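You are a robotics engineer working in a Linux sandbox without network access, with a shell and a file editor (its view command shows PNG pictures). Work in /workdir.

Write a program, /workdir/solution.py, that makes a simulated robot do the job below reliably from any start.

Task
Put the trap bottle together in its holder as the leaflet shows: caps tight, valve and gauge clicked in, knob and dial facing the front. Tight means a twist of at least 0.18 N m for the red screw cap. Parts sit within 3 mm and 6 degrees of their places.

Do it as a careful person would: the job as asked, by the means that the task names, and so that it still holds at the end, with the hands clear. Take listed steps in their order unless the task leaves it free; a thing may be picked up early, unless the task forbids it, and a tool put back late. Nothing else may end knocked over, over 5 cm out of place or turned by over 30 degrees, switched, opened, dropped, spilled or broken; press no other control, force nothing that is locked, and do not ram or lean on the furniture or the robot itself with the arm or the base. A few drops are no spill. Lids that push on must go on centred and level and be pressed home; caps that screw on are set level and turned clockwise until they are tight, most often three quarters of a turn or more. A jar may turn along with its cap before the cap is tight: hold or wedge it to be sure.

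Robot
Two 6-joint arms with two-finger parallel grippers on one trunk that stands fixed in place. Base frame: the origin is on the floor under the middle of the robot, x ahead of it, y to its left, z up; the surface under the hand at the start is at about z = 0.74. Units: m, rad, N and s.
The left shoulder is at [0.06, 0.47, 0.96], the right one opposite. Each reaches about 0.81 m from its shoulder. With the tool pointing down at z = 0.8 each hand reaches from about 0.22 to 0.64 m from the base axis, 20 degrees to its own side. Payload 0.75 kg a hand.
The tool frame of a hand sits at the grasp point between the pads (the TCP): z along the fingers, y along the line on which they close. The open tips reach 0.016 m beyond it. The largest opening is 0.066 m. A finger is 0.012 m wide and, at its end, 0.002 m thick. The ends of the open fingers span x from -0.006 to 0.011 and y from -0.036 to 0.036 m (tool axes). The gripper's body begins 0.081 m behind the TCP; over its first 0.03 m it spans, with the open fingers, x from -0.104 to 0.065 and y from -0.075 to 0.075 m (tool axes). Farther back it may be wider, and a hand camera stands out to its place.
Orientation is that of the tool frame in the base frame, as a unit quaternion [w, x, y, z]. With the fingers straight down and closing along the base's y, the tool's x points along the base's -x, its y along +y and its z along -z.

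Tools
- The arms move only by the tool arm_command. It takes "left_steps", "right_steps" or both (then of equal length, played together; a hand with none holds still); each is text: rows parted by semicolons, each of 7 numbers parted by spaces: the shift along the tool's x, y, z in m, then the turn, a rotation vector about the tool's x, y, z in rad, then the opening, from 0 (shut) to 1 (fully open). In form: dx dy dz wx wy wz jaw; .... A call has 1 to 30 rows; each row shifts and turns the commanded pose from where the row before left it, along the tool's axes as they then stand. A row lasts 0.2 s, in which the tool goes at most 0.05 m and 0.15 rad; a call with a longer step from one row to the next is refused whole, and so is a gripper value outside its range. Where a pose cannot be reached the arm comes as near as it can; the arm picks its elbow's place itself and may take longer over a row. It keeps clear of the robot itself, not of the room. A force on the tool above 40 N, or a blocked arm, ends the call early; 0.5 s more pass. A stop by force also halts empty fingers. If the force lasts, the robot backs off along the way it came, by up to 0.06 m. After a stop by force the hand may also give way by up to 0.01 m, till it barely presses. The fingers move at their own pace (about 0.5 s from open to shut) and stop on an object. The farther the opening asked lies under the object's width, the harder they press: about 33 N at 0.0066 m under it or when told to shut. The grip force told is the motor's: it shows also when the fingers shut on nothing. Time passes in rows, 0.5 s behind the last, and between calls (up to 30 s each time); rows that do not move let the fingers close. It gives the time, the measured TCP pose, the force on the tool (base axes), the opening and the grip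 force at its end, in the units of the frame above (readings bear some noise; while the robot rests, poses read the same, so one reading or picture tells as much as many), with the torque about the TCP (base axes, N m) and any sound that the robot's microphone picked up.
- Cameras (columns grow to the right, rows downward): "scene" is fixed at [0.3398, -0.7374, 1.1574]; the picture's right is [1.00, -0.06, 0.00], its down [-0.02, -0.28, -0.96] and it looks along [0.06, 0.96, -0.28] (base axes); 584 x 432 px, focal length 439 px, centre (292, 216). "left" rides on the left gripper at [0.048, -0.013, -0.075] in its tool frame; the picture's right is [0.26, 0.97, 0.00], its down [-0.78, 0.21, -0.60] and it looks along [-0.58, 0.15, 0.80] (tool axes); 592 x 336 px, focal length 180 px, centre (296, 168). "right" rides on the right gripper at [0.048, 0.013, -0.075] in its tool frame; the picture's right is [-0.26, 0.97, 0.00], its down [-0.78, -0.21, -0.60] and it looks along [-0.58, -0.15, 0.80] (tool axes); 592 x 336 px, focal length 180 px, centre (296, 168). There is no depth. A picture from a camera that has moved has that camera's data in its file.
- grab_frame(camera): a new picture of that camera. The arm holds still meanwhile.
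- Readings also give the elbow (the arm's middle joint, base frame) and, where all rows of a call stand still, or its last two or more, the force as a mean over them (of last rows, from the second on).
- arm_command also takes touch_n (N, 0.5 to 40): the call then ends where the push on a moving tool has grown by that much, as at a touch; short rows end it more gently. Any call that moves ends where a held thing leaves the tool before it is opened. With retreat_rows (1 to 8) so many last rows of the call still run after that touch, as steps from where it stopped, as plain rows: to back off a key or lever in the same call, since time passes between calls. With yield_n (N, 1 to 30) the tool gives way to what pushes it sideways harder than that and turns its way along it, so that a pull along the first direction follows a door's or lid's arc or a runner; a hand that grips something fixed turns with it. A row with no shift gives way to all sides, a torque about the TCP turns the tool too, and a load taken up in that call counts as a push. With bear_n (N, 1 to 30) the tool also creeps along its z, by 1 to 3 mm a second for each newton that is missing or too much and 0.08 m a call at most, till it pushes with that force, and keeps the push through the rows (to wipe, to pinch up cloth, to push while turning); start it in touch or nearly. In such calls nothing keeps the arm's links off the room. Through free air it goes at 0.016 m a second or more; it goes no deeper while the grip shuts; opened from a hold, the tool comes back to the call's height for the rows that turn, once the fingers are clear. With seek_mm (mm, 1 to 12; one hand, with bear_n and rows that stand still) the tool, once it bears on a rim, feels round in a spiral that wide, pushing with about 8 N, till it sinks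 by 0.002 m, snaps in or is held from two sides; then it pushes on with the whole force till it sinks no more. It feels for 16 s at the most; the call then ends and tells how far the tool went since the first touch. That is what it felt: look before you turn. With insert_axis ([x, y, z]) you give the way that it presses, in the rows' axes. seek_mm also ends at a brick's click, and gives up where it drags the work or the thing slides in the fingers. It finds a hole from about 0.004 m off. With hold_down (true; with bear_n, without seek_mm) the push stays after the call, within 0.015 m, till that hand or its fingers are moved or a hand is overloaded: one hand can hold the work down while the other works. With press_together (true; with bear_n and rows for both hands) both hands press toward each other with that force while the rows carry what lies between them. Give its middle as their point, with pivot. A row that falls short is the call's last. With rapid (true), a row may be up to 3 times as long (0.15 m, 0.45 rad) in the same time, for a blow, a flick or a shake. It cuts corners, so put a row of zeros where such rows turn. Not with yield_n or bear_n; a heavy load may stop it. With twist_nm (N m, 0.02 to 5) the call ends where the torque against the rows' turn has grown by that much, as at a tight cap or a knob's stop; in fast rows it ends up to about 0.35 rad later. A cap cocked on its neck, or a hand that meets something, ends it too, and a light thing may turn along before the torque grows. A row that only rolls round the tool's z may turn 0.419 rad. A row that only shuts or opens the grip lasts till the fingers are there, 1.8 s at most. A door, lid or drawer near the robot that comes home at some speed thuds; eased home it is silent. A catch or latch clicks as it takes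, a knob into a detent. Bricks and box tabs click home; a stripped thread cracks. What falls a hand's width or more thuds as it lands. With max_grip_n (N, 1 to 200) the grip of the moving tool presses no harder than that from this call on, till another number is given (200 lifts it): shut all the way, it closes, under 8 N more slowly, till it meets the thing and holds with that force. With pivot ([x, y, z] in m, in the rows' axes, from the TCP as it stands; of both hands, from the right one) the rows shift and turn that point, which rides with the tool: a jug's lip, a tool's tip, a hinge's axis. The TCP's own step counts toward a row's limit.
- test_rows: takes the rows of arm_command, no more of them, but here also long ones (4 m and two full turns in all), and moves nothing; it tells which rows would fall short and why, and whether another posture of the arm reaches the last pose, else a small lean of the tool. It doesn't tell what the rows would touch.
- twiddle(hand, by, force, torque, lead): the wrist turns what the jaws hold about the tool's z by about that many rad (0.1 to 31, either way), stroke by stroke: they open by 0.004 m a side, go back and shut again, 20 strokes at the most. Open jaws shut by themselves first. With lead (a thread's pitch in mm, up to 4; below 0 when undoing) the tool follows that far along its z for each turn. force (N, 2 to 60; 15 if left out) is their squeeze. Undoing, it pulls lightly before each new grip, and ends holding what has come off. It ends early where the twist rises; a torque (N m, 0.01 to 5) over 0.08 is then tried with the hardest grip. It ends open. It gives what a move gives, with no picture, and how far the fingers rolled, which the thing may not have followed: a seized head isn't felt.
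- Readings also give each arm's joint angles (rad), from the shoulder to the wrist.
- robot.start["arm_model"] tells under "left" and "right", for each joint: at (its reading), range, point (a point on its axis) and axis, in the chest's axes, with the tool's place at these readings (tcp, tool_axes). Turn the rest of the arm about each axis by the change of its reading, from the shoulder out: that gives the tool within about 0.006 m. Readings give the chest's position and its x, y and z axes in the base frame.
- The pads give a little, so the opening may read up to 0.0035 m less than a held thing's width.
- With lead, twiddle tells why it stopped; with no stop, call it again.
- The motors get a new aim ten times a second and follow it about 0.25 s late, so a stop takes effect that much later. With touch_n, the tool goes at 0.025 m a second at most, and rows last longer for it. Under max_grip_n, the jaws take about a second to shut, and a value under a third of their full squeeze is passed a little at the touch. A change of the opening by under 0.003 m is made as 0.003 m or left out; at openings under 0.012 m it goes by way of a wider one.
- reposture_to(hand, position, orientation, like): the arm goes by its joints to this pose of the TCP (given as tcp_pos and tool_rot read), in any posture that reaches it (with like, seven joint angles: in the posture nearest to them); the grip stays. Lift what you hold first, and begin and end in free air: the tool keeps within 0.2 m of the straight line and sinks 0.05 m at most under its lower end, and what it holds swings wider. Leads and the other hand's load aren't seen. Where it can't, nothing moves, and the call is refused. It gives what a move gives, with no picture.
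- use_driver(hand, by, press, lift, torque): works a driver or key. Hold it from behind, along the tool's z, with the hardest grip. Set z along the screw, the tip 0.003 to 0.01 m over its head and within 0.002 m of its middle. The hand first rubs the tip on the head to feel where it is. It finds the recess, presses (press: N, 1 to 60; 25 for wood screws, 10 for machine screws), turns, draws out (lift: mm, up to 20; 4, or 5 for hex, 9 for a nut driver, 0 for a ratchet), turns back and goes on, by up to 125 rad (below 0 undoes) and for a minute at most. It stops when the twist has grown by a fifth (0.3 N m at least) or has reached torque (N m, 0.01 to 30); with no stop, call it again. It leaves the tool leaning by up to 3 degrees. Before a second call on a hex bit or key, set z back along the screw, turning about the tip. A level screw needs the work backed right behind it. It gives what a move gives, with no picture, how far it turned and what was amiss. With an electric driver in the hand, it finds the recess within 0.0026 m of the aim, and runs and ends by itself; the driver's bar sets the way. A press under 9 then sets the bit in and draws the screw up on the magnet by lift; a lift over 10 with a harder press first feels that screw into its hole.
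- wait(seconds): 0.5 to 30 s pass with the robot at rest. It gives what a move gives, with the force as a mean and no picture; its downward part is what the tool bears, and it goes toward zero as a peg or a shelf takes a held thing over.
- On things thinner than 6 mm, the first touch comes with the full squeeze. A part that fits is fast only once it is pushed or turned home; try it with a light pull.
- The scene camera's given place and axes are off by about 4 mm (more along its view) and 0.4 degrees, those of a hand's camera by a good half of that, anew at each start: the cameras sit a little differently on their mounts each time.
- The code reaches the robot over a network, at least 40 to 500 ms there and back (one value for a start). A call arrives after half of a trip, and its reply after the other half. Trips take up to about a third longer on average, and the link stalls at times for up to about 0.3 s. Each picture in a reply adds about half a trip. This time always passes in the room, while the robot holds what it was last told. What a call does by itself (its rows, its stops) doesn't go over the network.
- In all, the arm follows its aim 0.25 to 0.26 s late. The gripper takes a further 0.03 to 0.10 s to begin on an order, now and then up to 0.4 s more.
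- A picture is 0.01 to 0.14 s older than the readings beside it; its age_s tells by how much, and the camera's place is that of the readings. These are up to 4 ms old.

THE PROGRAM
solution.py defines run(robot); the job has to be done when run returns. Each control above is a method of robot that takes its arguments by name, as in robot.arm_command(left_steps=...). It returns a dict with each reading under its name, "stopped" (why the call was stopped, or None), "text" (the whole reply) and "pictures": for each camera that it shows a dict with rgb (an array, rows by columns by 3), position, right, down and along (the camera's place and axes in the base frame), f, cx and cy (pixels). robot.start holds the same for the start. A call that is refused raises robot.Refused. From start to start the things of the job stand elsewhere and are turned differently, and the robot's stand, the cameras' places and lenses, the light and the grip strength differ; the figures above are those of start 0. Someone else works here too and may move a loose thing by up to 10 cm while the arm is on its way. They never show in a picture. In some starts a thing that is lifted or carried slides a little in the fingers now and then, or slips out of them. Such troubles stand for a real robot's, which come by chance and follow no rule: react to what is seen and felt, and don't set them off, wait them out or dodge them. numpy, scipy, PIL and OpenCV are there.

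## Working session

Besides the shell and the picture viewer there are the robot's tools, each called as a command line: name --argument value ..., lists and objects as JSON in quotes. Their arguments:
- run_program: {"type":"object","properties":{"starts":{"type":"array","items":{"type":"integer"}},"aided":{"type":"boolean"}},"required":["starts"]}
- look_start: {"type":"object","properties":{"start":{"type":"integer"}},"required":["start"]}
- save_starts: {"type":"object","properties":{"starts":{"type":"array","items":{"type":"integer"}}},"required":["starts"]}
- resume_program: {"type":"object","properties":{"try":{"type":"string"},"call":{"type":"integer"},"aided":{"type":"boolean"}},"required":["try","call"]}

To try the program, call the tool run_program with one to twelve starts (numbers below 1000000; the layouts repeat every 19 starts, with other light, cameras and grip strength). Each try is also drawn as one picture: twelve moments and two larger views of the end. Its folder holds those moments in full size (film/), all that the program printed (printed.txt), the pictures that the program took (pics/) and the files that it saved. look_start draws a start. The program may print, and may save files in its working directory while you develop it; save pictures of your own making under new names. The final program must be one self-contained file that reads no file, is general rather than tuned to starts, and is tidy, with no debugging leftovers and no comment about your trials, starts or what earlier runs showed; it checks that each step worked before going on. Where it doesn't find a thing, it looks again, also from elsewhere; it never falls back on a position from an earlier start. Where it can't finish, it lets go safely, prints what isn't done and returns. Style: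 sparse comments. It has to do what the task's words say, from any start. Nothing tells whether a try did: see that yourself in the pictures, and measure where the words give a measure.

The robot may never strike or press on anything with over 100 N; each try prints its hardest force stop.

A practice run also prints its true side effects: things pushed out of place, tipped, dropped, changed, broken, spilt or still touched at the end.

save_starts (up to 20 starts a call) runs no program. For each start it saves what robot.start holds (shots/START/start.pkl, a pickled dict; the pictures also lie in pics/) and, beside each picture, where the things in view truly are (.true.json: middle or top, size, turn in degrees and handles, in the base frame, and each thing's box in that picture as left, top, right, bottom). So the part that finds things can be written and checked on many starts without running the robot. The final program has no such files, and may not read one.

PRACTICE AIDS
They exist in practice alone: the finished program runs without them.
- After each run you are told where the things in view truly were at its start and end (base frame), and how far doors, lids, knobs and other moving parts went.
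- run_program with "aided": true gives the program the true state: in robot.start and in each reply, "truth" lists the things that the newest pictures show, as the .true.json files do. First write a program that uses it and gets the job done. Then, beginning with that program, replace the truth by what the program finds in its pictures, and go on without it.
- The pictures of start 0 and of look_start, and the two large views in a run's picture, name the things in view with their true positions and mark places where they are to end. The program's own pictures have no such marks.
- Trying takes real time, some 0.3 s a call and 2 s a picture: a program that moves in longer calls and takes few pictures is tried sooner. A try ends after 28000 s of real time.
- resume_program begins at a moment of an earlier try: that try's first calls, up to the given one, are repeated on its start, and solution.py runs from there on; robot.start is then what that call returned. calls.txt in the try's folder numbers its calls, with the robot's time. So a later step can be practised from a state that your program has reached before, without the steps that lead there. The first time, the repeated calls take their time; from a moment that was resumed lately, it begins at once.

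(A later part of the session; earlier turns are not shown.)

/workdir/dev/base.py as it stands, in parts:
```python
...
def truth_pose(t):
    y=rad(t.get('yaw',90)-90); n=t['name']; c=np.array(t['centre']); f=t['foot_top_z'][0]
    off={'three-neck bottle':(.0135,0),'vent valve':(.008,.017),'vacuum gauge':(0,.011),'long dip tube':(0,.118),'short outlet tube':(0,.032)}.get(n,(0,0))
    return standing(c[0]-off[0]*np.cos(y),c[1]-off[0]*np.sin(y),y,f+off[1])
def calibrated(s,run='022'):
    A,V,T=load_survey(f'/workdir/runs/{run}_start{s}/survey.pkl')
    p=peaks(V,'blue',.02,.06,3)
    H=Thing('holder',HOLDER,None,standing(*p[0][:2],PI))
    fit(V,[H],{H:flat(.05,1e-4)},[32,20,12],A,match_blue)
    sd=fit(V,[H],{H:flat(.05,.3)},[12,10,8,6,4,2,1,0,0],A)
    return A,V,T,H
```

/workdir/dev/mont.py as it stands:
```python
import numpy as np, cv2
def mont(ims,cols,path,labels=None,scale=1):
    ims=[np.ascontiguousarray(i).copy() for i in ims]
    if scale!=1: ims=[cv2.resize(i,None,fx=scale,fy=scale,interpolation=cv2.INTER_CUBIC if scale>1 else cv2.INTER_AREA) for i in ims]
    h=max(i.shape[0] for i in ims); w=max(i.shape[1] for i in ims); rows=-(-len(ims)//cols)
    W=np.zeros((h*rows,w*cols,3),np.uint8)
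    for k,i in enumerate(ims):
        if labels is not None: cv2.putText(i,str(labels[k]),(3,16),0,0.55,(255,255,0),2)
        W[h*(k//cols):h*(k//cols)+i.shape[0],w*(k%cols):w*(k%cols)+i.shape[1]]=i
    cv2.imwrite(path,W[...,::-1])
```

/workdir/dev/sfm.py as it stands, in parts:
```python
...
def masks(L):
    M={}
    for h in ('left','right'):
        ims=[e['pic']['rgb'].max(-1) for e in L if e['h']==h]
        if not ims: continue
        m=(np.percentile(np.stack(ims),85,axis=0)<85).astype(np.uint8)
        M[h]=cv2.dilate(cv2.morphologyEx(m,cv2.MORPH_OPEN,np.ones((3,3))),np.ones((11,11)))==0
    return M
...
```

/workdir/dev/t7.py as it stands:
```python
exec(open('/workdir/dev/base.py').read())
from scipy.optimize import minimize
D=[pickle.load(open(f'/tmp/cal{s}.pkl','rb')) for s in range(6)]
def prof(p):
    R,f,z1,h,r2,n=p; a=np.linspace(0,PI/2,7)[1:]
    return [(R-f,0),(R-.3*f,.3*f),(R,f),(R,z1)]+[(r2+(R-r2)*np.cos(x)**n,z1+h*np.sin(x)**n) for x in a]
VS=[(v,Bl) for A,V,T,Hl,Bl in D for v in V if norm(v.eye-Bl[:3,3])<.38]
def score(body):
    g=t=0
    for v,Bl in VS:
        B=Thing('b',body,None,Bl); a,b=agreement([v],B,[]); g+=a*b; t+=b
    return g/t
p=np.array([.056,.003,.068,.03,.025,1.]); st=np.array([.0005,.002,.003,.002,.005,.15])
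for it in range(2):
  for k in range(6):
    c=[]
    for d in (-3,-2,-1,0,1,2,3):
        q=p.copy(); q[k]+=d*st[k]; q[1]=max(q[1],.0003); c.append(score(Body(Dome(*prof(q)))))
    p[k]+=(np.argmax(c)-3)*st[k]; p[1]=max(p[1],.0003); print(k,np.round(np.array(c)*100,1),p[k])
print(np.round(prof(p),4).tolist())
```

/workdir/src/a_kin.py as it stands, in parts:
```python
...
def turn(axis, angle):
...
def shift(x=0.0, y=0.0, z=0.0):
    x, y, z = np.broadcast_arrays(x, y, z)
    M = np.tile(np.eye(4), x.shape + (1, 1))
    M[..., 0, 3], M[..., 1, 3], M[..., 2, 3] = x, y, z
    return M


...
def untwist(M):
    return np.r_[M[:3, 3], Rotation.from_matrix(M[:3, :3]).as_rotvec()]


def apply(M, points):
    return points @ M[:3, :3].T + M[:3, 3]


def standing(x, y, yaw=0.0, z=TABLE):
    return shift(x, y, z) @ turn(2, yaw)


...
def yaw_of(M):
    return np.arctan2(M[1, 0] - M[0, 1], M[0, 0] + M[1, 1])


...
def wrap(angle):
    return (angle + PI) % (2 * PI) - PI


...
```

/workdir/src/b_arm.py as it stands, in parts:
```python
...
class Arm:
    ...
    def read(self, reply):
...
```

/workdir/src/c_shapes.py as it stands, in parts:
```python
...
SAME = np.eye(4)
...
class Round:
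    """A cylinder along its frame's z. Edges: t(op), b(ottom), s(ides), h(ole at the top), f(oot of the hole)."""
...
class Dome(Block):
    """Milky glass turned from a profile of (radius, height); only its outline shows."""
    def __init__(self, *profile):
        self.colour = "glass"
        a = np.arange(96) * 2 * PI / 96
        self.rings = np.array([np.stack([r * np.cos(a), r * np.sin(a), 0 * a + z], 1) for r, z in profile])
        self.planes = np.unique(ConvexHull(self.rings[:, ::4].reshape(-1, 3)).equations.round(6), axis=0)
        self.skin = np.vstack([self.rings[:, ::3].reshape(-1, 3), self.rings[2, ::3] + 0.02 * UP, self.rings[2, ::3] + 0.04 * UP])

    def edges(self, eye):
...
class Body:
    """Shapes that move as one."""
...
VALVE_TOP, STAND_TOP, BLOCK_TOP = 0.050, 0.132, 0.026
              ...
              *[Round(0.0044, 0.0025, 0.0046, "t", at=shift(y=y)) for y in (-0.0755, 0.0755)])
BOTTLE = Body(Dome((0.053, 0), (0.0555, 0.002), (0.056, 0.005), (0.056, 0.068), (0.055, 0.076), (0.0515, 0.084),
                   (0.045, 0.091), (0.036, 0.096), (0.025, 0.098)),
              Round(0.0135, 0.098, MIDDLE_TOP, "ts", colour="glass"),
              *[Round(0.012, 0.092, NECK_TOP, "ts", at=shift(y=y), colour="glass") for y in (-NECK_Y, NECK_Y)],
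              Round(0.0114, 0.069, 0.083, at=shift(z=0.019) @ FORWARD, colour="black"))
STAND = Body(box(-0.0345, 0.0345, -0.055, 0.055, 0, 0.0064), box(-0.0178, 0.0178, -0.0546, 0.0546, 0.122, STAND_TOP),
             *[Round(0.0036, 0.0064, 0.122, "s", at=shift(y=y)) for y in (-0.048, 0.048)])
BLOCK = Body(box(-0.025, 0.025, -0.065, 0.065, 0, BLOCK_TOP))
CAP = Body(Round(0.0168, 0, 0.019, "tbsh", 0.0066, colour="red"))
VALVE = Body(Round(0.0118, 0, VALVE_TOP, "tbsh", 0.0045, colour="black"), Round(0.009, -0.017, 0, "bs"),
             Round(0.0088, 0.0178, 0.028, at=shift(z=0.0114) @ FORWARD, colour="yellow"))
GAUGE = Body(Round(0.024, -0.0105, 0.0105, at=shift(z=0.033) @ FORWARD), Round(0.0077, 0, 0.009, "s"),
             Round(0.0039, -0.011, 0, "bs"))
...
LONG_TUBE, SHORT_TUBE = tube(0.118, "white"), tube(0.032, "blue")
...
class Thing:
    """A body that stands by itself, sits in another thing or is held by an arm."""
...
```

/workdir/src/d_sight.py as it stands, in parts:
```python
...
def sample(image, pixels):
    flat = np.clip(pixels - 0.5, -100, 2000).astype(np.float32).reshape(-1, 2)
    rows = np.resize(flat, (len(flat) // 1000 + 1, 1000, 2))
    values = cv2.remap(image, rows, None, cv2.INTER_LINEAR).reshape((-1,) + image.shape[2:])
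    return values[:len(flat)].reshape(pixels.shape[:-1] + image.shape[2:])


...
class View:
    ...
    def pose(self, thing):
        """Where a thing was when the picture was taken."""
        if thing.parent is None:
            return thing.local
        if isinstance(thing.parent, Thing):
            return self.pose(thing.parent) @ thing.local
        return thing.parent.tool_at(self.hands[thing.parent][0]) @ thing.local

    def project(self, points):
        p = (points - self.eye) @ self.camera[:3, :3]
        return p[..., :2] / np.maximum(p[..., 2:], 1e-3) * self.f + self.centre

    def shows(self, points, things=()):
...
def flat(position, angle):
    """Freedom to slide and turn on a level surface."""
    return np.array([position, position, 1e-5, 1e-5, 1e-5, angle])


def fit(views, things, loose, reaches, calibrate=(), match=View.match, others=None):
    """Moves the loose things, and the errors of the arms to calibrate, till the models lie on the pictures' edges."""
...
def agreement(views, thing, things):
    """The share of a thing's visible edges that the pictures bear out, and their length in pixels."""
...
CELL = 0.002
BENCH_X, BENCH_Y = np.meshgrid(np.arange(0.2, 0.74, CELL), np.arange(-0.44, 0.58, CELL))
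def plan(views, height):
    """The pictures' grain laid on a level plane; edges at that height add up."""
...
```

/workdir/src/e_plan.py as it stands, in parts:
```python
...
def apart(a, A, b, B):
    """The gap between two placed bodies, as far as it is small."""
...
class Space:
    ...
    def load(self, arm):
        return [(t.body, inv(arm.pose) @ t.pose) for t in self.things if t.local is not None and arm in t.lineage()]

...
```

View /workdir/v/a.png

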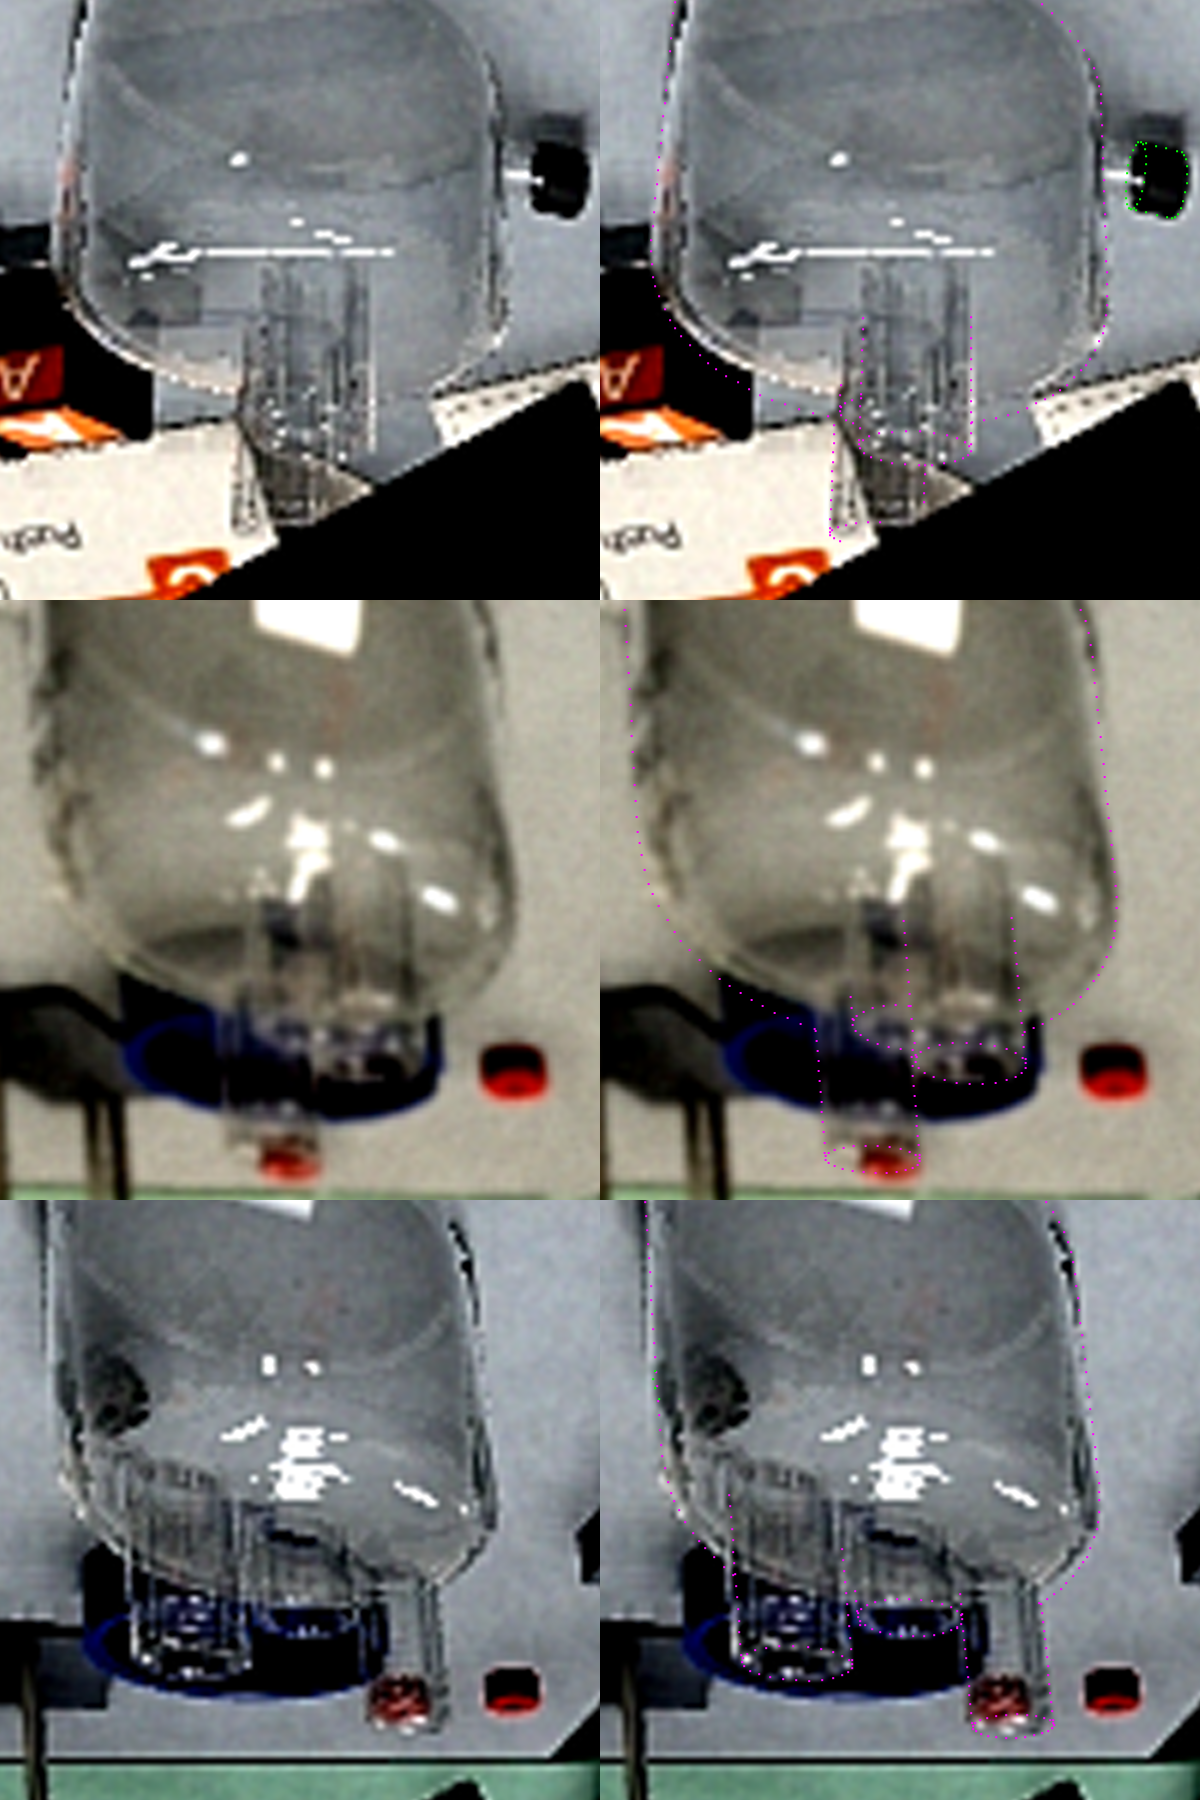

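```bash
cd /workdir; sed -i 's/for d in (-3,-2,-1,0,1,2,3)/for d in (-2,-1,0,1,2)/; s/np.argmax(c)-3/np.argmax(c)-2/; s/st=np.array(\[.0005,.002,.003,.002,.005,.15\])/st=np.array([.0003,.001,.001,.001,.003,.08])/; s/range(2):/range(3):/' dev/t7.py; python3 dev/t7.py | tail -7
```

```text
0 [34.8 35.7 35.8 35.3 34.1] 0.0557
1 [35.6 35.6 35.8 35.7 35.3] 0.001
2 [34.6 35.2 35.8 35.7 34.7] 0.068
3 [35.3 35.6 35.8 35.8 35.6] 0.028999999999999998
4 [35.  35.5 35.8 35.6 35.1] 0.025
5 [34.  35.4 35.8 35.1 34.3] 1.0
[[0.0547, 0.0], [0.0554, 0.0003], [0.0557, 0.001], [0.0557, 0.068], [0.0547, 0.0755], [0.0516, 0.0825], [0.0467, 0.0885], [0.0404, 0.0931], [0.0329, 0.096], [0.025, 0.097]]
```

```bash
cd /workdir; python3 - <<'E'
s=open('/workdir/src/c_shapes.py').read()
a=s.index("BOTTLE = Body(Dome("); b=s.index("              Round(0.0135, 0.098")
s=s[:a]+'''BOTTLE = Body(Dome((0.0545, 0), (0.0557, 0.002), (0.0557, 0.068), (0.0547, 0.0755), (0.0516, 0.0825),
                   (0.0467, 0.0885), (0.0404, 0.0931), (0.0329, 0.096), (0.025, 0.097)),
'''+s[b:]
s=s.replace("""        self.skin = np.vstack([self.rings[:, ::3].reshape(-1, 3), self.rings[2, ::3] + 0.02 * UP, self.rings[2, ::3] + 0.04 * UP])
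""","""        self.skin = np.vstack([*self.rings[:, ::3], *np.linspace(self.rings[1, ::3], self.rings[2, ::3], 6)[1:-1]])
""")
open('/workdir/src/c_shapes.py','w').write(s)
s=open('/workdir/src/d_sight.py').read()
s+='''

def places(views, family, rest, heights, yaws, count):
    """The likeliest poses on the bench for a thing, with what sits in it, that rests in a given way."""
    edges = []
    for thing in family:
        M = rest @ inv(family[0].pose) @ thing.pose
        for side in (-1, 1):
            points, steps, _ = thing.body.edges(apply(inv(M), np.array([0.001, 0.001, side])))
            edges.append(np.c_[apply(M, points), steps @ M[:3, :3].T])
    edges = np.vstack(edges)
    layers = [(plan(views, h), edges[np.abs(edges[:, 2] - h) < 0.0035]) for h in heights]
    scores = np.zeros((len(yaws),) + BENCH_X.shape)
    for score, yaw in zip(scores, yaws):
        for grain, layer in layers:
            points, steps = apply(turn(2, yaw), layer[:, :3]), apply(turn(2, yaw), layer[:, 3:])
            length, angle = norm(steps[:, :2], axis=1), 2 * np.arctan2(steps[:, 1], steps[:, 0])
            cells = np.round(points[:, :2] / CELL).astype(int)
            half = np.abs(cells).max()
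            for k, part in enumerate((np.cos(angle), np.sin(angle))):
                kernel = np.zeros((2 * half + 1, 2 * half + 1), np.float32)
                np.add.at(kernel, (cells[:, 1] + half, cells[:, 0] + half), -part * length / length.sum())
                score += cv2.filter2D(grain[..., k], -1, kernel, borderType=cv2.BORDER_CONSTANT)
    best, found = scores.max(0), []
    for _ in range(count):
        at = np.unravel_index(best.argmax(), best.shape)
        found.append((standing(BENCH_X[at], BENCH_Y[at], yaws[scores[:, at[0], at[1]].argmax()]) @ rest,best[at]))
        best[np.hypot(BENCH_X - BENCH_X[at], BENCH_Y - BENCH_Y[at]) < 0.02] = -1
    return found
'''
open('/workdir/src/d_sight.py','w').write(s)
E
cat >> dev/base.py <<'E'
def make_things():
    S=Thing('stand',STAND,None,SAME); K=Thing('block',BLOCK,None,SAME)
    return dict(stand=[S,Thing('long',LONG_TUBE,S,shift(0,-.026,STAND_TOP)),Thing('short',SHORT_TUBE,S,shift(0,.026,STAND_TOP))],
        block=[K,Thing('valve',VALVE,K,shift(0,-.035,BLOCK_TOP)),Thing('gauge',GAUGE,K,shift(0,.03,BLOCK_TOP))],cap=[Thing('cap',CAP,None,SAME)],bottle=[Thing('bottle',BOTTLE,None,SAME)])
E
cat > dev/t9.py <<'E'
exec(open('/workdir/dev/base.py').read())
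for s in range(6):
    A,V,T,H=calibrated(s); F=make_things(); print('--',s)
    for n,tn,hs,ys in (('stand','stand',[.005,.132],np.arange(0,PI,.06)),('block','fitting',[.026],np.arange(0,PI,.06)),('cap','screw cap',[.019],[0]),('bottle','three',[0.001],[0])):
        t=time.time(); P=places(V,F[n],SAME,hs,ys,5); tt=[truth_pose(t) for t in T if tn in t['name']]
        print(n,'%.1fs'%(time.time()-t),[(round(sc,2).item(),round(min([norm((M-x)[:2,3]) for x in tt]+[9])*1e3)) for M,sc in P])
E
python3 dev/t9.py
```

```text
-- 0
stand 2.1s [(0.68, 1), (0.33, 19), (0.32, 21), (0.29, 39), (0.23, 49)]
block 0.9s [(0.31, 1), (0.2, 21), (0.18, 19), (0.17, 335), (0.16, 42)]
cap 0.3s [(0.44, 1), (0.42, 2), (0.13, 333), (0.13, 291), (0.11, 230)]
bottle 0.3s [(0.32, 241), (0.28, 253), (0.22, 2), (0.2, 259), (0.19, 240)]
-- 1
stand 2.1s [(0.62, 2), (0.29, 21), (0.28, 21), (0.24, 51), (0.23, 193)]
block 0.9s [(0.27, 2), (0.17, 381), (0.16, 375), (0.15, 21), (0.15, 19)]
cap 0.3s [(0.49, 1), (0.39, 3), (0.12, 279), (0.12, 285), (0.11, 291)]
bottle 0.4s [(0.32, 201), (0.24, 199), (0.21, 1), (0.21, 199), (0.18, 219)]
-- 2
stand 2.2s [(0.72, 7), (0.35, 14), (0.33, 27), (0.28, 45), (0.25, 38)]
block 0.9s [(0.29, 8), (0.2, 27), (0.19, 14), (0.14, 36), (0.14, 47)]
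cap 0.4s [(0.51, 5), (0.49, 6), (0.12, 149), (0.12, 278), (0.11, 523)]
bottle 0.4s [(0.3, 214), (0.25, 220), (0.22, 9), (0.18, 214), (0.18, 200)]
-- 3
stand 2.1s [(0.71, 4), (0.31, 24), (0.31, 22), (0.28, 31), (0.24, 44)]
block 0.9s [(0.36, 3), (0.19, 20), (0.19, 20), (0.17, 247), (0.16, 209)]
cap 0.4s [(0.53, 2), (0.48, 3), (0.12, 269), (0.12, 204), (0.12, 507)]
bottle 0.4s [(0.35, 223), (0.28, 235), (0.24, 237), (0.21, 213), (0.2, 218)]
-- 4
stand 2.1s [(0.49, 4), (0.25, 24), (0.23, 21), (0.21, 603), (0.21, 577)]
block 0.9s [(0.31, 3), (0.18, 22), (0.18, 452), (0.17, 457), (0.17, 306)]
cap 0.4s [(0.43, 2), (0.33, 3), (0.14, 251), (0.1, 313), (0.1, 581)]
bottle 0.4s [(0.33, 203), (0.24, 4), (0.23, 205), (0.21, 198), (0.19, 182)]
-- 5
stand 2.0s [(0.66, 5), (0.32, 23), (0.29, 32), (0.28, 19), (0.25, 37)]
block 0.8s [(0.28, 4), (0.2, 19), (0.17, 305), (0.16, 347), (0.16, 351)]
cap 0.3s [(0.49, 4), (0.48, 5), (0.11, 157), (0.11, 555), (0.1, 241)]
bottle 0.3s [(0.32, 246), (0.27, 258), (0.23, 6), (0.21, 266), (0.19, 253)]
```

```bash
cd /workdir; python3 - <<'E'
s=open('/workdir/src/d_sight.py').read()
a=s.index("    best, found = scores.max(0), []")
s=s[:a]+'''    best = scores.max(0)
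    while best.max() > 0.08:
        at = np.unravel_index(best.argmax(), best.shape)
        yield standing(BENCH_X[at], BENCH_Y[at], yaws[scores[:, at[0], at[1]].argmax()]) @ rest
        best[np.hypot(BENCH_X - BENCH_X[at], BENCH_Y - BENCH_Y[at]) < 0.02] = 0


def colour_share(views, family, things):
    """How much of the coloured surface that should show has its colour."""
    good, total = 1.0, 2.0
    for view, thing in itertools.product(views, family):
        for shape in thing.body.shapes:
            if shape.colour in view.masks:
                points = apply(view.pose(thing), 0.8 * shape.skin + 0.2 * shape.skin.mean(0))
                points = points[view.shows(apply(view.pose(thing), shape.skin), things)]
                good, total = good + sample(view.masks[shape.colour], view.project(points)).sum(), total + len(points)
    return good / total


def likeness(views, family, things):
    shares, lengths = np.transpose([agreement(views, t, things) for t in family])
    return shares @ lengths / (lengths.sum() + 15) * (0.4 + 0.6 * colour_share(views, family, things))


def best_views(views, thing, count):
    points = apply(thing.pose, thing.body.skin[::7])
    return sorted(views, key=lambda v: -v.shows(points).mean() ** 2 / norm(v.eye - points.mean(0)))[:count]
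'''
s=s.replace("def places(views, family, rest, heights, yaws, count):","def places(views, family, rest, heights, yaws):")
open('/workdir/src/d_sight.py','w').write(s)
E
cat > dev/t10.py <<'E'
exec(open('/workdir/dev/base.py').read())
exec(open('/workdir/src/e_plan.py').read())
def find(V,fam,known,hs,ys,flips):
    T=fam[0]; res=[]
    for M in places(V,fam,SAME,hs,ys):
        if any(apart(T.body,M,k.body,k.pose)<-.004 for k in known): continue
        T.local=M; vs=best_views(V,T,7); sc=[]
        for f in flips: T.local=M@turn(2,f); sc.append(likeness(vs,fam,known+fam))
        T.local=M@turn(2,flips[np.argmax(sc)]); fit(vs,fam,{T:flat(.005,.1)},[3,1.5,0],others=known+fam)
        res.append((likeness(vs,fam,known+fam),colour_share(vs,fam,known+fam),np.sort(sc)[-2:],T.local))
        if len(res)==3: break
    print('   ',T.name,[(round(a,2).item(),round(float(b),2),(c*100).round()) for a,b,c,d in res]); T.local=max(res,key=lambda r:r[0])[3]
for s in sys.argv[1:]:
    t0=time.time(); A,V,T,H=calibrated(s); F=make_things(); F['cap2']=[Thing('cap',CAP,None,SAME)]; print('--',s); known=[H]
    half=np.arange(0,PI,.06)
    for n,hs,ys,fl in (('stand',[.005,.132],half,[0,PI]),('block',[.026],half,[0,PI]),('cap',[.019],[0],[0]),('cap2',[.019],[0],[0]),('bottle',[0.001],[0],np.arange(0,2*PI,.13))):
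        find(V,F[n],known,hs,ys,fl); known+=F[n]
    loose={t:flat(.02,.1) if t.parent is None else np.array([.0005,.0005,.0003,.01,.01,.05]) for t in known}
    t1=time.time(); sd=fit(V,known,loose,[4,2,1,0,0],A)
    for a in A: print('  ',a.errors[:3]*1e3,np.degrees(a.errors[3:6]),np.degrees(a.errors[6:12]),a.errors[12:15]*1e3,np.degrees(a.errors[15:]))
    names={'stand':'tube stand','block':'fitting','cap':'screw cap','bottle':'three','long':'long dip','short':'short out','valve':'vent valve','gauge':'vacuum gauge'}
    E=[]
    for t in known[1:]:
        c=[truth_pose(x) for x in T if names[t.name] in x['name']]
        if c: M=min(c,key=lambda M:norm((M-t.pose)[:2,3])); E.append((t.name,(t.pose-M)[:3,3]*1e3,np.degrees(wrap(yaw_of(t.pose)-yaw_of(M)))))
    m=np.mean([e[1] for e in E],0)*[1,1,0]; print('   off',m,'holder',H.pose[:2,3]*1e3-m[:2],[(n,(d-m).round(1).tolist(),round(float(y),1)) for n,d,y in E])
    print('   slip',np.array([untwist(v.slip) for v in V]).std(0)*1e3,'time',t1-t0,time.time()-t1,[round(agreement(V,t,known)[0],2).item() for t in known])
    pickle.dump((A,V,T,known),open(f'/tmp/full{s}.pkl','wb'))
E
python3 dev/t10.py 0 1 2 > /tmp/o1 & python3 dev/t10.py 3 4 5 > /tmp/o2; wait; cat /tmp/o1 /tmp/o2
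```

```text
-- 0
    stand [(0.5, 0.79, array([23., 44.])), (0.14, 0.3, array([13., 13.])), (0.13, 0.34, array([10., 12.]))]
    block [(0.53, 0.86, array([12., 35.])), (0.12, 0.23, array([ 9., 10.])), (0.13, 0.42, array([7., 9.]))]
    cap [(0.71, 0.99, array([58.])), (0.64, 0.97, array([65.])), (0.06, 0.0, array([5.]))]
    cap [(0.71, 0.99, array([57.])), (0.64, 0.97, array([54.])), (0.06, 0.0, array([5.]))]
    bottle [(0.25, 0.7, array([13., 19.])), (0.02, 0.01, array([1., 1.])), (0.05, 0.36, array([4., 4.]))]
   [-1.9  1.6  3.1] [0.1 0.4 0. ] [ 0.  -0.2 -0.1  0.4  0.2 -1.2] [-0.3  0.3  2.4] [ 0.  0. -0.]
   [ 2.  -1.8  3.5] [-0.   0.2 -0. ] [-0.5  0.2 -0.3  1.9  0.7 -1.3] [1.8 0.9 1.7] [-0.2  0.2 -0. ]
   off [-1.7  1.7  0. ] holder [482.3  90.2] [('stand', [-0.0, 1.2, -0.0], 0.2), ('long', [0.1, 1.1, 0.1], 0.2), ('short', [-0.1, 1.0, -0.1], 0.2), ('block', [-0.2, -1.1, -0.0], 0.3), ('valve', [-0.1, -1.6, 0.1], -0.5), ('gauge', [0.0, -1.0, 0.0], 1.8), ('cap', [-0.3, 0.7, -0.0], 139.0), ('cap', [-0.3, 0.7, -0.0], 139.0), ('bottle', [1.0, -0.8, 0.0], 0.3)]
   slip [0.2 0.2 0.2 0.8 0.7 0.8] time 14.372272968292236 2.521134614944458 [0.65, 0.61, 0.43, 0.57, 0.67, 0.58, 0.47, 0.71, 0.71, 0.29]
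-- 1
    stand [(0.5, 0.77, array([19., 32.])), (0.12, 0.26, array([8., 9.])), (0.14, 0.28, array([12., 14.]))]
    block [(0.55, 0.91, array([15., 48.])), (0.05, 0.0, array([3., 4.])), (0.05, 0.0, array([3., 3.]))]
    cap [(0.72, 1.0, array([52.])), (0.65, 0.99, array([59.])), (0.07, 0.0, array([6.]))]
    cap [(0.72, 1.0, array([60.])), (0.65, 0.99, array([62.])), (0.07, 0.0, array([7.]))]
    bottle [(0.25, 0.78, array([16., 22.])), (0.03, 0.1, array([2., 3.])), (0.04, 0.21, array([3., 3.]))]
   [-7.3  3.1  3. ] [ 0.1  0.3 -0. ] [-0.2  0.1  0.1  0.2 -2.6 -3.6] [ 1.   0.7 -2.9] [ 0.1  0.2 -0. ]
   [ 7.3 -3.2  5.5] [ 0.1  0.5 -0. ] [-1.3  0.1 -0.2  3.7  2.4 -1.5] [ 0.7 -0.5  1.3] [-0.  -0.1 -0. ]
   off [-0.7  2.   0. ] holder [482.3  90. ] [('stand', [0.4, 0.4, -0.0], 0.3), ('long', [0.7, 0.5, -0.0], 0.3), ('short', [0.6, 0.4, 0.2], 0.3), ('block', [-0.6, -0.2, -0.0], -0.4), ('valve', [-1.1, 0.5, -0.0], -0.3), ('gauge', [-0.6, -0.2, 0.2], 0.7), ('cap', [0.2, -0.1, -0.0], -22.0), ('cap', [0.2, -0.0, -0.0], -22.0), ('bottle', [0.1, -1.3, -0.0], -0.3)]
   slip [0.1 0.1 0.2 0.6 0.8 0.7] time 13.854199886322021 2.4021151065826416 [0.65, 0.63, 0.5, 0.55, 0.66, 0.58, 0.47, 0.7, 0.7, 0.27]
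-- 2
    stand [(0.55, 0.89, array([21., 45.])), (0.12, 0.36, array([10., 10.])), (0.13, 0.35, array([ 9., 11.]))]
    block [(0.57, 0.9, array([12., 46.])), (0.12, 0.25, array([ 9., 10.])), (0.13, 0.48, array([ 8., 12.]))]
    cap [(0.72, 1.0, array([63.])), (0.74, 1.0, array([57.])), (0.05, 0.0, array([5.]))]
    cap [(0.74, 1.0, array([66.])), (0.72, 1.0, array([66.])), (0.05, 0.0, array([5.]))]
    bottle [(0.25, 0.82, array([13., 21.])), (0.03, 0.51, array([2., 2.])), (0.02, 0.04, array([1., 2.]))]
   [1.  3.6 3. ] [-0.   0.3  0. ] [ 0.9  0.   0.  -1.1  0.6  0.7] [-2.4  0.   1.1] [-0.2  0.1  0. ]
   [-1.2 -3.7  3.7] [ 0.1  0.8 -0. ] [-0.7 -0.3 -0.5  4.3 -2.5  0.6] [ 1.4  2.3 -0.1] [-0.1  0.1  0. ]
   off [3.6 6.5 0. ] holder [532.2  -8.6] [('stand', [-1.4, 1.1, -0.0], 0.5), ('long', [-1.9, 1.0, 0.3], 0.5), ('short', [-1.6, 1.3, -0.0], 0.5), ('block', [0.6, -0.7, -0.0], 0.8), ('valve', [0.3, -1.5, 0.2], 1.2), ('gauge', [1.6, -0.7, 0.1], 0.8), ('cap', [-0.0, -0.8, -0.0], 108.0), ('cap', [-0.0, -0.8, -0.0], 108.0), ('bottle', [2.4, 1.2, -0.0], 0.5)]
   slip [0.2 0.1 0.2 0.6 0.7 0.9] time 14.521886348724365 2.4856927394866943 [0.65, 0.59, 0.49, 0.56, 0.67, 0.61, 0.5, 0.72, 0.72, 0.31]
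-- 3
    stand [(0.5, 0.8, array([22., 43.])), (0.14, 0.33, array([10., 11.])), (0.11, 0.34, array([ 8., 10.]))]
    block [(0.54, 0.9, array([17., 52.])), (0.14, 0.59, array([ 9., 12.])), (0.14, 0.27, array([11., 12.]))]
    cap [(0.72, 0.99, array([68.])), (0.7, 1.0, array([60.])), (0.02, 0.05, array([2.]))]
    cap [(0.72, 0.99, array([68.])), (0.71, 1.0, array([63.])), (0.02, 0.05, array([2.]))]
    bottle [(0.2, 0.61, array([14., 16.])), (0.02, 0.01, array([1., 1.])), (0.03, 0.87, array([3., 3.]))]
   [-4.   2.1  4.6] [ 0.1  0.4 -0. ] [-0.1  0.1 -0.2  0.3 -2.  -0.2] [ 0.7 -1.1 -2.4] [ 0.   0.2 -0. ]
   [ 4.  -2.3  6.7] [ 0.3  0.4 -0. ] [-0.8  0.4 -0.3  2.   0.4 -1. ] [ 4.4  0.5 -3.6] [-0.1  0.1 -0. ]
   off [3.2 1.  0. ] holder [482.7  40.8] [('stand', [0.7, 1.3, -0.0], -0.1), ('long', [0.7, 1.1, 0.2], -0.1), ('short', [1.0, 1.2, -0.3], -0.1), ('block', [-0.5, -0.5, -0.0], -0.1), ('valve', [-0.9, -2.1, 0.2], 1.2), ('gauge', [-0.5, -0.8, 0.5], 0.1), ('cap', [-0.5, 0.3, -0.0], -162.0), ('cap', [-0.5, 0.3, -0.0], -162.0), ('bottle', [0.5, -0.9, 0.0], 0.1)]
   slip [0.2 0.2 0.2 1.  0.8 0.8] time 14.838017702102661 2.464402437210083 [0.64, 0.6, 0.46, 0.54, 0.69, 0.59, 0.47, 0.7, 0.7, 0.26]
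-- 4
    stand [(0.48, 0.71, array([25., 44.])), (0.16, 0.25, array([13., 13.])), (0.16, 0.37, array([ 9., 11.]))]
    block [(0.54, 0.9, array([12., 39.])), (0.16, 0.48, array([ 9., 11.])), (0.05, 0.01, array([3., 3.]))]
    cap [(0.71, 1.0, array([52.])), (0.64, 0.9, array([60.])), (0.03, 0.0, array([2.]))]
    cap [(0.72, 1.0, array([58.])), (0.64, 0.9, array([62.])), (0.03, 0.0, array([2.]))]
    bottle [(0.22, 0.67, array([15., 16.])), (0.01, 0.08, array([1., 1.])), (0.01, 0.01, array([1., 1.]))]
   [1.1 0.9 2.9] [-0.   0.3  0. ] [ 0.3  0.1 -0.3 -1.3 -0.4  3.6] [ 2.5 -0.1  0.6] [0.1 0.1 0. ]
   [-1.2 -1.   6.5] [-0.2  0.6 -0. ] [-0.1  0.  -0.4 -0.3 -0.5 -1.3] [-0.8  0.1 -1.1] [ 0.1 -0.1 -0. ]
   off [ 2.6 -2.4  0. ] holder [532.5 190.3] [('stand', [0.4, -0.1, -0.0], -0.1), ('long', [0.1, 0.5, 0.1], -0.1), ('short', [1.1, -0.1, 0.0], -0.1), ('block', [-0.5, -0.5, -0.0], -0.5), ('valve', [0.2, -0.4, 0.2], -2.4), ('gauge', [-1.1, -0.0, 0.2], -1.3), ('cap', [0.3, 0.9, -0.0], -167.0), ('cap', [0.3, 0.9, -0.0], -167.0), ('bottle', [-0.7, -1.3, 0.0], 0.7)]
   slip [0.1 0.2 0.1 0.9 0.7 0.8] time 13.913405418395996 2.3516504764556885 [0.65, 0.59, 0.43, 0.55, 0.66, 0.54, 0.43, 0.7, 0.7, 0.3]
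-- 5
    stand [(0.49, 0.8, array([21., 39.])), (0.12, 0.31, array([ 9., 10.])), (0.06, 0.36, array([5., 6.]))]
    block [(0.55, 0.9, array([12., 43.])), (0.12, 0.28, array([ 8., 10.])), (0.05, 0.01, array([4., 4.]))]
    cap [(0.71, 0.99, array([62.])), (0.73, 1.0, array([58.])), (0.03, 0.03, array([3.]))]
    cap [(0.71, 0.99, array([60.])), (0.73, 1.0, array([62.])), (0.03, 0.04, array([3.]))]
    bottle [(0.28, 0.88, array([14., 24.])), (0.02, 0.01, array([2., 2.])), (0.05, 0.31, array([3., 3.]))]
   [-2.5  1.1  3.7] [ 0.2  0.7 -0. ] [-0.2 -0.2 -0.4  0.  -1.8  1.9] [ 0.5 -0.9 -3.3] [ 0.1 -0.1  0. ]
   [ 2.5 -1.3  2.8] [-0.   0.3 -0. ] [-0.4  0.2 -0.6  0.5  0.7 -0. ] [ 0.5 -1.8 -2.8] [-0.1  0.1 -0. ]
   off [ 4.5 -0.8 -0. ] holder [482.1  40.1] [('stand', [0.4, -0.2, -0.0], 0.2), ('long', [1.0, 0.1, 0.1], 0.2), ('short', [1.1, -0.6, -0.3], 0.2), ('block', [-1.1, 0.4, -0.0], -0.4), ('valve', [-1.1, 0.3, 0.1], -0.5), ('gauge', [-0.6, 0.4, -0.0], 0.9), ('cap', [0.6, 0.7, -0.0], 52.0), ('cap', [0.6, 0.7, -0.0], 52.0), ('bottle', [-0.9, -1.8, 0.0], 0.2)]
   slip [0.2 0.1 0.2 1.  0.8 0.7] time 14.51575517654419 2.562842845916748 [0.64, 0.58, 0.47, 0.53, 0.69, 0.6, 0.47, 0.7, 0.7, 0.3]
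```

```bash
cd /workdir; cat >> dev/base.py <<'E'
NAMES={'stand':'tube stand','block':'fitting','cap':'screw cap','bottle':'three','long':'long dip','short':'short out','valve':'vent valve','gauge':'vacuum gauge'}
def versus(known,T):
    P=[];Q=[];N=[]
    for t in known[1:]:
        c=[truth_pose(x) for x in T if NAMES[t.name] in x['name']]
        if c: M=min(c,key=lambda M:norm((M-t.pose)[:2,3])); P.append(t.pose[:2,3]); Q.append(M[:2,3]); N.append(t.name)
    P=np.array(P)@[1,1j]; Q=np.array(Q)@[1,1j]; p=P-P.mean(); q=Q-Q.mean(); k=(p@q.conj())/(q@q.conj())
    return (abs(k)-1)*100,np.degrees(np.angle(k)),dict(zip(N,(p-k*q)*1e3)),P.mean()-Q.mean()
E
cat > dev/t11.py <<'E'
exec(open('/workdir/dev/base.py').read())
def loose_of(known): return {t:flat(.02,.1) if t.parent is None else np.array([.0005,.0005,.0003,.01,.01,.05]) for t in known}
for mode in sys.argv[1:]:
  out=[]
  for s in range(6):
    A,V,T,known=pickle.load(open(f'/tmp/full{s}.pkl','rb')); known=known[:7]+known[8:]
    for v in V:
        lin=np.exp(v.image)-.25
        raw=v.rgb/v.rgb.mean()*lin.mean()
        g=float(mode); x=cv2.GaussianBlur((raw**g).astype(np.float32),(0,0),.6) if g else v.image
        v.image=(x/max(g,1)).astype(np.float32)
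    fit(V,known,loose_of(known),[1,0,0],A)
    sc,rot,res,off=versus(known,T); out.append(np.r_[sc*10,np.sqrt(np.mean(np.abs(list(res.values()))**2)),[a.errors[2]*1e3 for a in A],[np.degrees(a.errors[4])*10 for a in A],np.array([untwist(v.slip) for v in V]).std(0)*1e4])
  print(mode); print(np.array(out)); print(np.mean(out,0))
E
python3 dev/t11.py 0 1.5 > /tmp/o1 & python3 dev/t11.py 1 2.2 > /tmp/o2; wait; cat /tmp/o1 /tmp/o2
```

```text
0
[[ 4.2  0.4  2.7  3.6  4.1  2.   1.6  1.7  1.9  7.7  6.7  8.6]
 [ 3.3  0.4  2.6  5.6  2.3  5.1  1.5  1.5  2.2  6.4  8.   7.5]
 [ 1.7  0.4  2.8  3.6  2.8  7.5  1.7  1.4  1.8  6.2  7.4  9. ]
 [ 6.8  0.7  4.2  6.9  3.3  3.7  1.8  1.6  2.2 10.2  7.6  8.5]
 [ 3.3  0.6  2.7  6.8  2.7  5.5  1.2  1.5  1.4  8.8  6.9  7.1]
 [ 4.5  0.4  3.3  3.   7.5  2.3  1.5  1.4  1.9  9.3  7.9  7.2]]
[4.  0.5 3.1 4.9 3.8 4.3 1.5 1.5 1.9 8.1 7.4 8. ]
1.5
[[ 1.5  0.3  1.5  2.8  3.9  1.6  1.1  1.5  1.5  5.4  5.3  6.3]
 [ 0.6  0.3  2.5  4.2  2.   4.2  1.2  1.3  2.2  7.7  6.7  7.2]
 [-0.3  0.3  2.4  2.9  2.9  7.2  1.6  1.4  1.6  5.7  7.5  9.3]
 [ 3.   0.5  2.2  4.8  2.9  2.   1.4  1.2  1.6  6.   4.6  6.6]
 [ 1.2  0.5  2.2  4.1  1.9  5.4  1.   1.1  1.4  6.1  4.9  5.4]
 [ 2.7  0.4  2.4  2.   7.3  2.   1.5  1.1  1.6  6.9  7.7  6.5]]
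[1.5 0.4 2.2 3.5 3.5 3.7 1.3 1.3 1.6 6.3 6.1 6.9]
1
[[2.4 0.4 2.1 3.1 4.3 1.8 1.3 1.6 1.5 6.1 6.2 7. ]
 [1.3 0.3 2.6 4.7 2.  4.6 1.3 1.4 2.2 7.2 6.9 7.8]
 [0.2 0.3 2.6 3.1 2.8 7.4 1.7 1.4 1.6 5.8 7.2 9.1]
 [4.2 0.5 2.8 5.7 3.  2.7 1.5 1.3 1.7 7.5 5.5 7.9]
 [1.7 0.5 2.4 5.1 2.2 5.3 1.2 1.2 1.4 7.  5.5 5.5]
 [2.9 0.4 2.8 2.4 7.3 2.1 1.5 1.2 1.6 7.7 7.9 6.8]]
[2.1 0.4 2.5 4.  3.6 4.  1.4 1.4 1.7 6.9 6.6 7.3]
2.2
[[-0.2  0.3  1.1  2.3  3.6  1.5  1.   1.6  1.8  5.2  4.8  6.1]
 [-1.1  0.3  2.2  3.8  2.   4.3  1.3  1.5  2.1  8.9  7.   7.3]
 [-1.   0.3  2.1  2.6  2.9  7.2  1.6  1.5  1.7  6.3  8.1 10. ]
 [ 0.8  0.4  1.5  4.1  2.7  1.6  1.3  1.3  1.7  5.7  4.3  6.5]
 [-0.   0.5  2.   3.5  1.8  5.5  0.8  0.9  1.4  6.1  5.1  5.4]
 [ 1.7  0.4  1.7  1.7  7.1  2.   1.4  1.1  1.7  6.5  7.5  6.3]]
[0.  0.4 1.8 3.  3.4 3.7 1.2 1.3 1.7 6.4 6.1 6.9]
```

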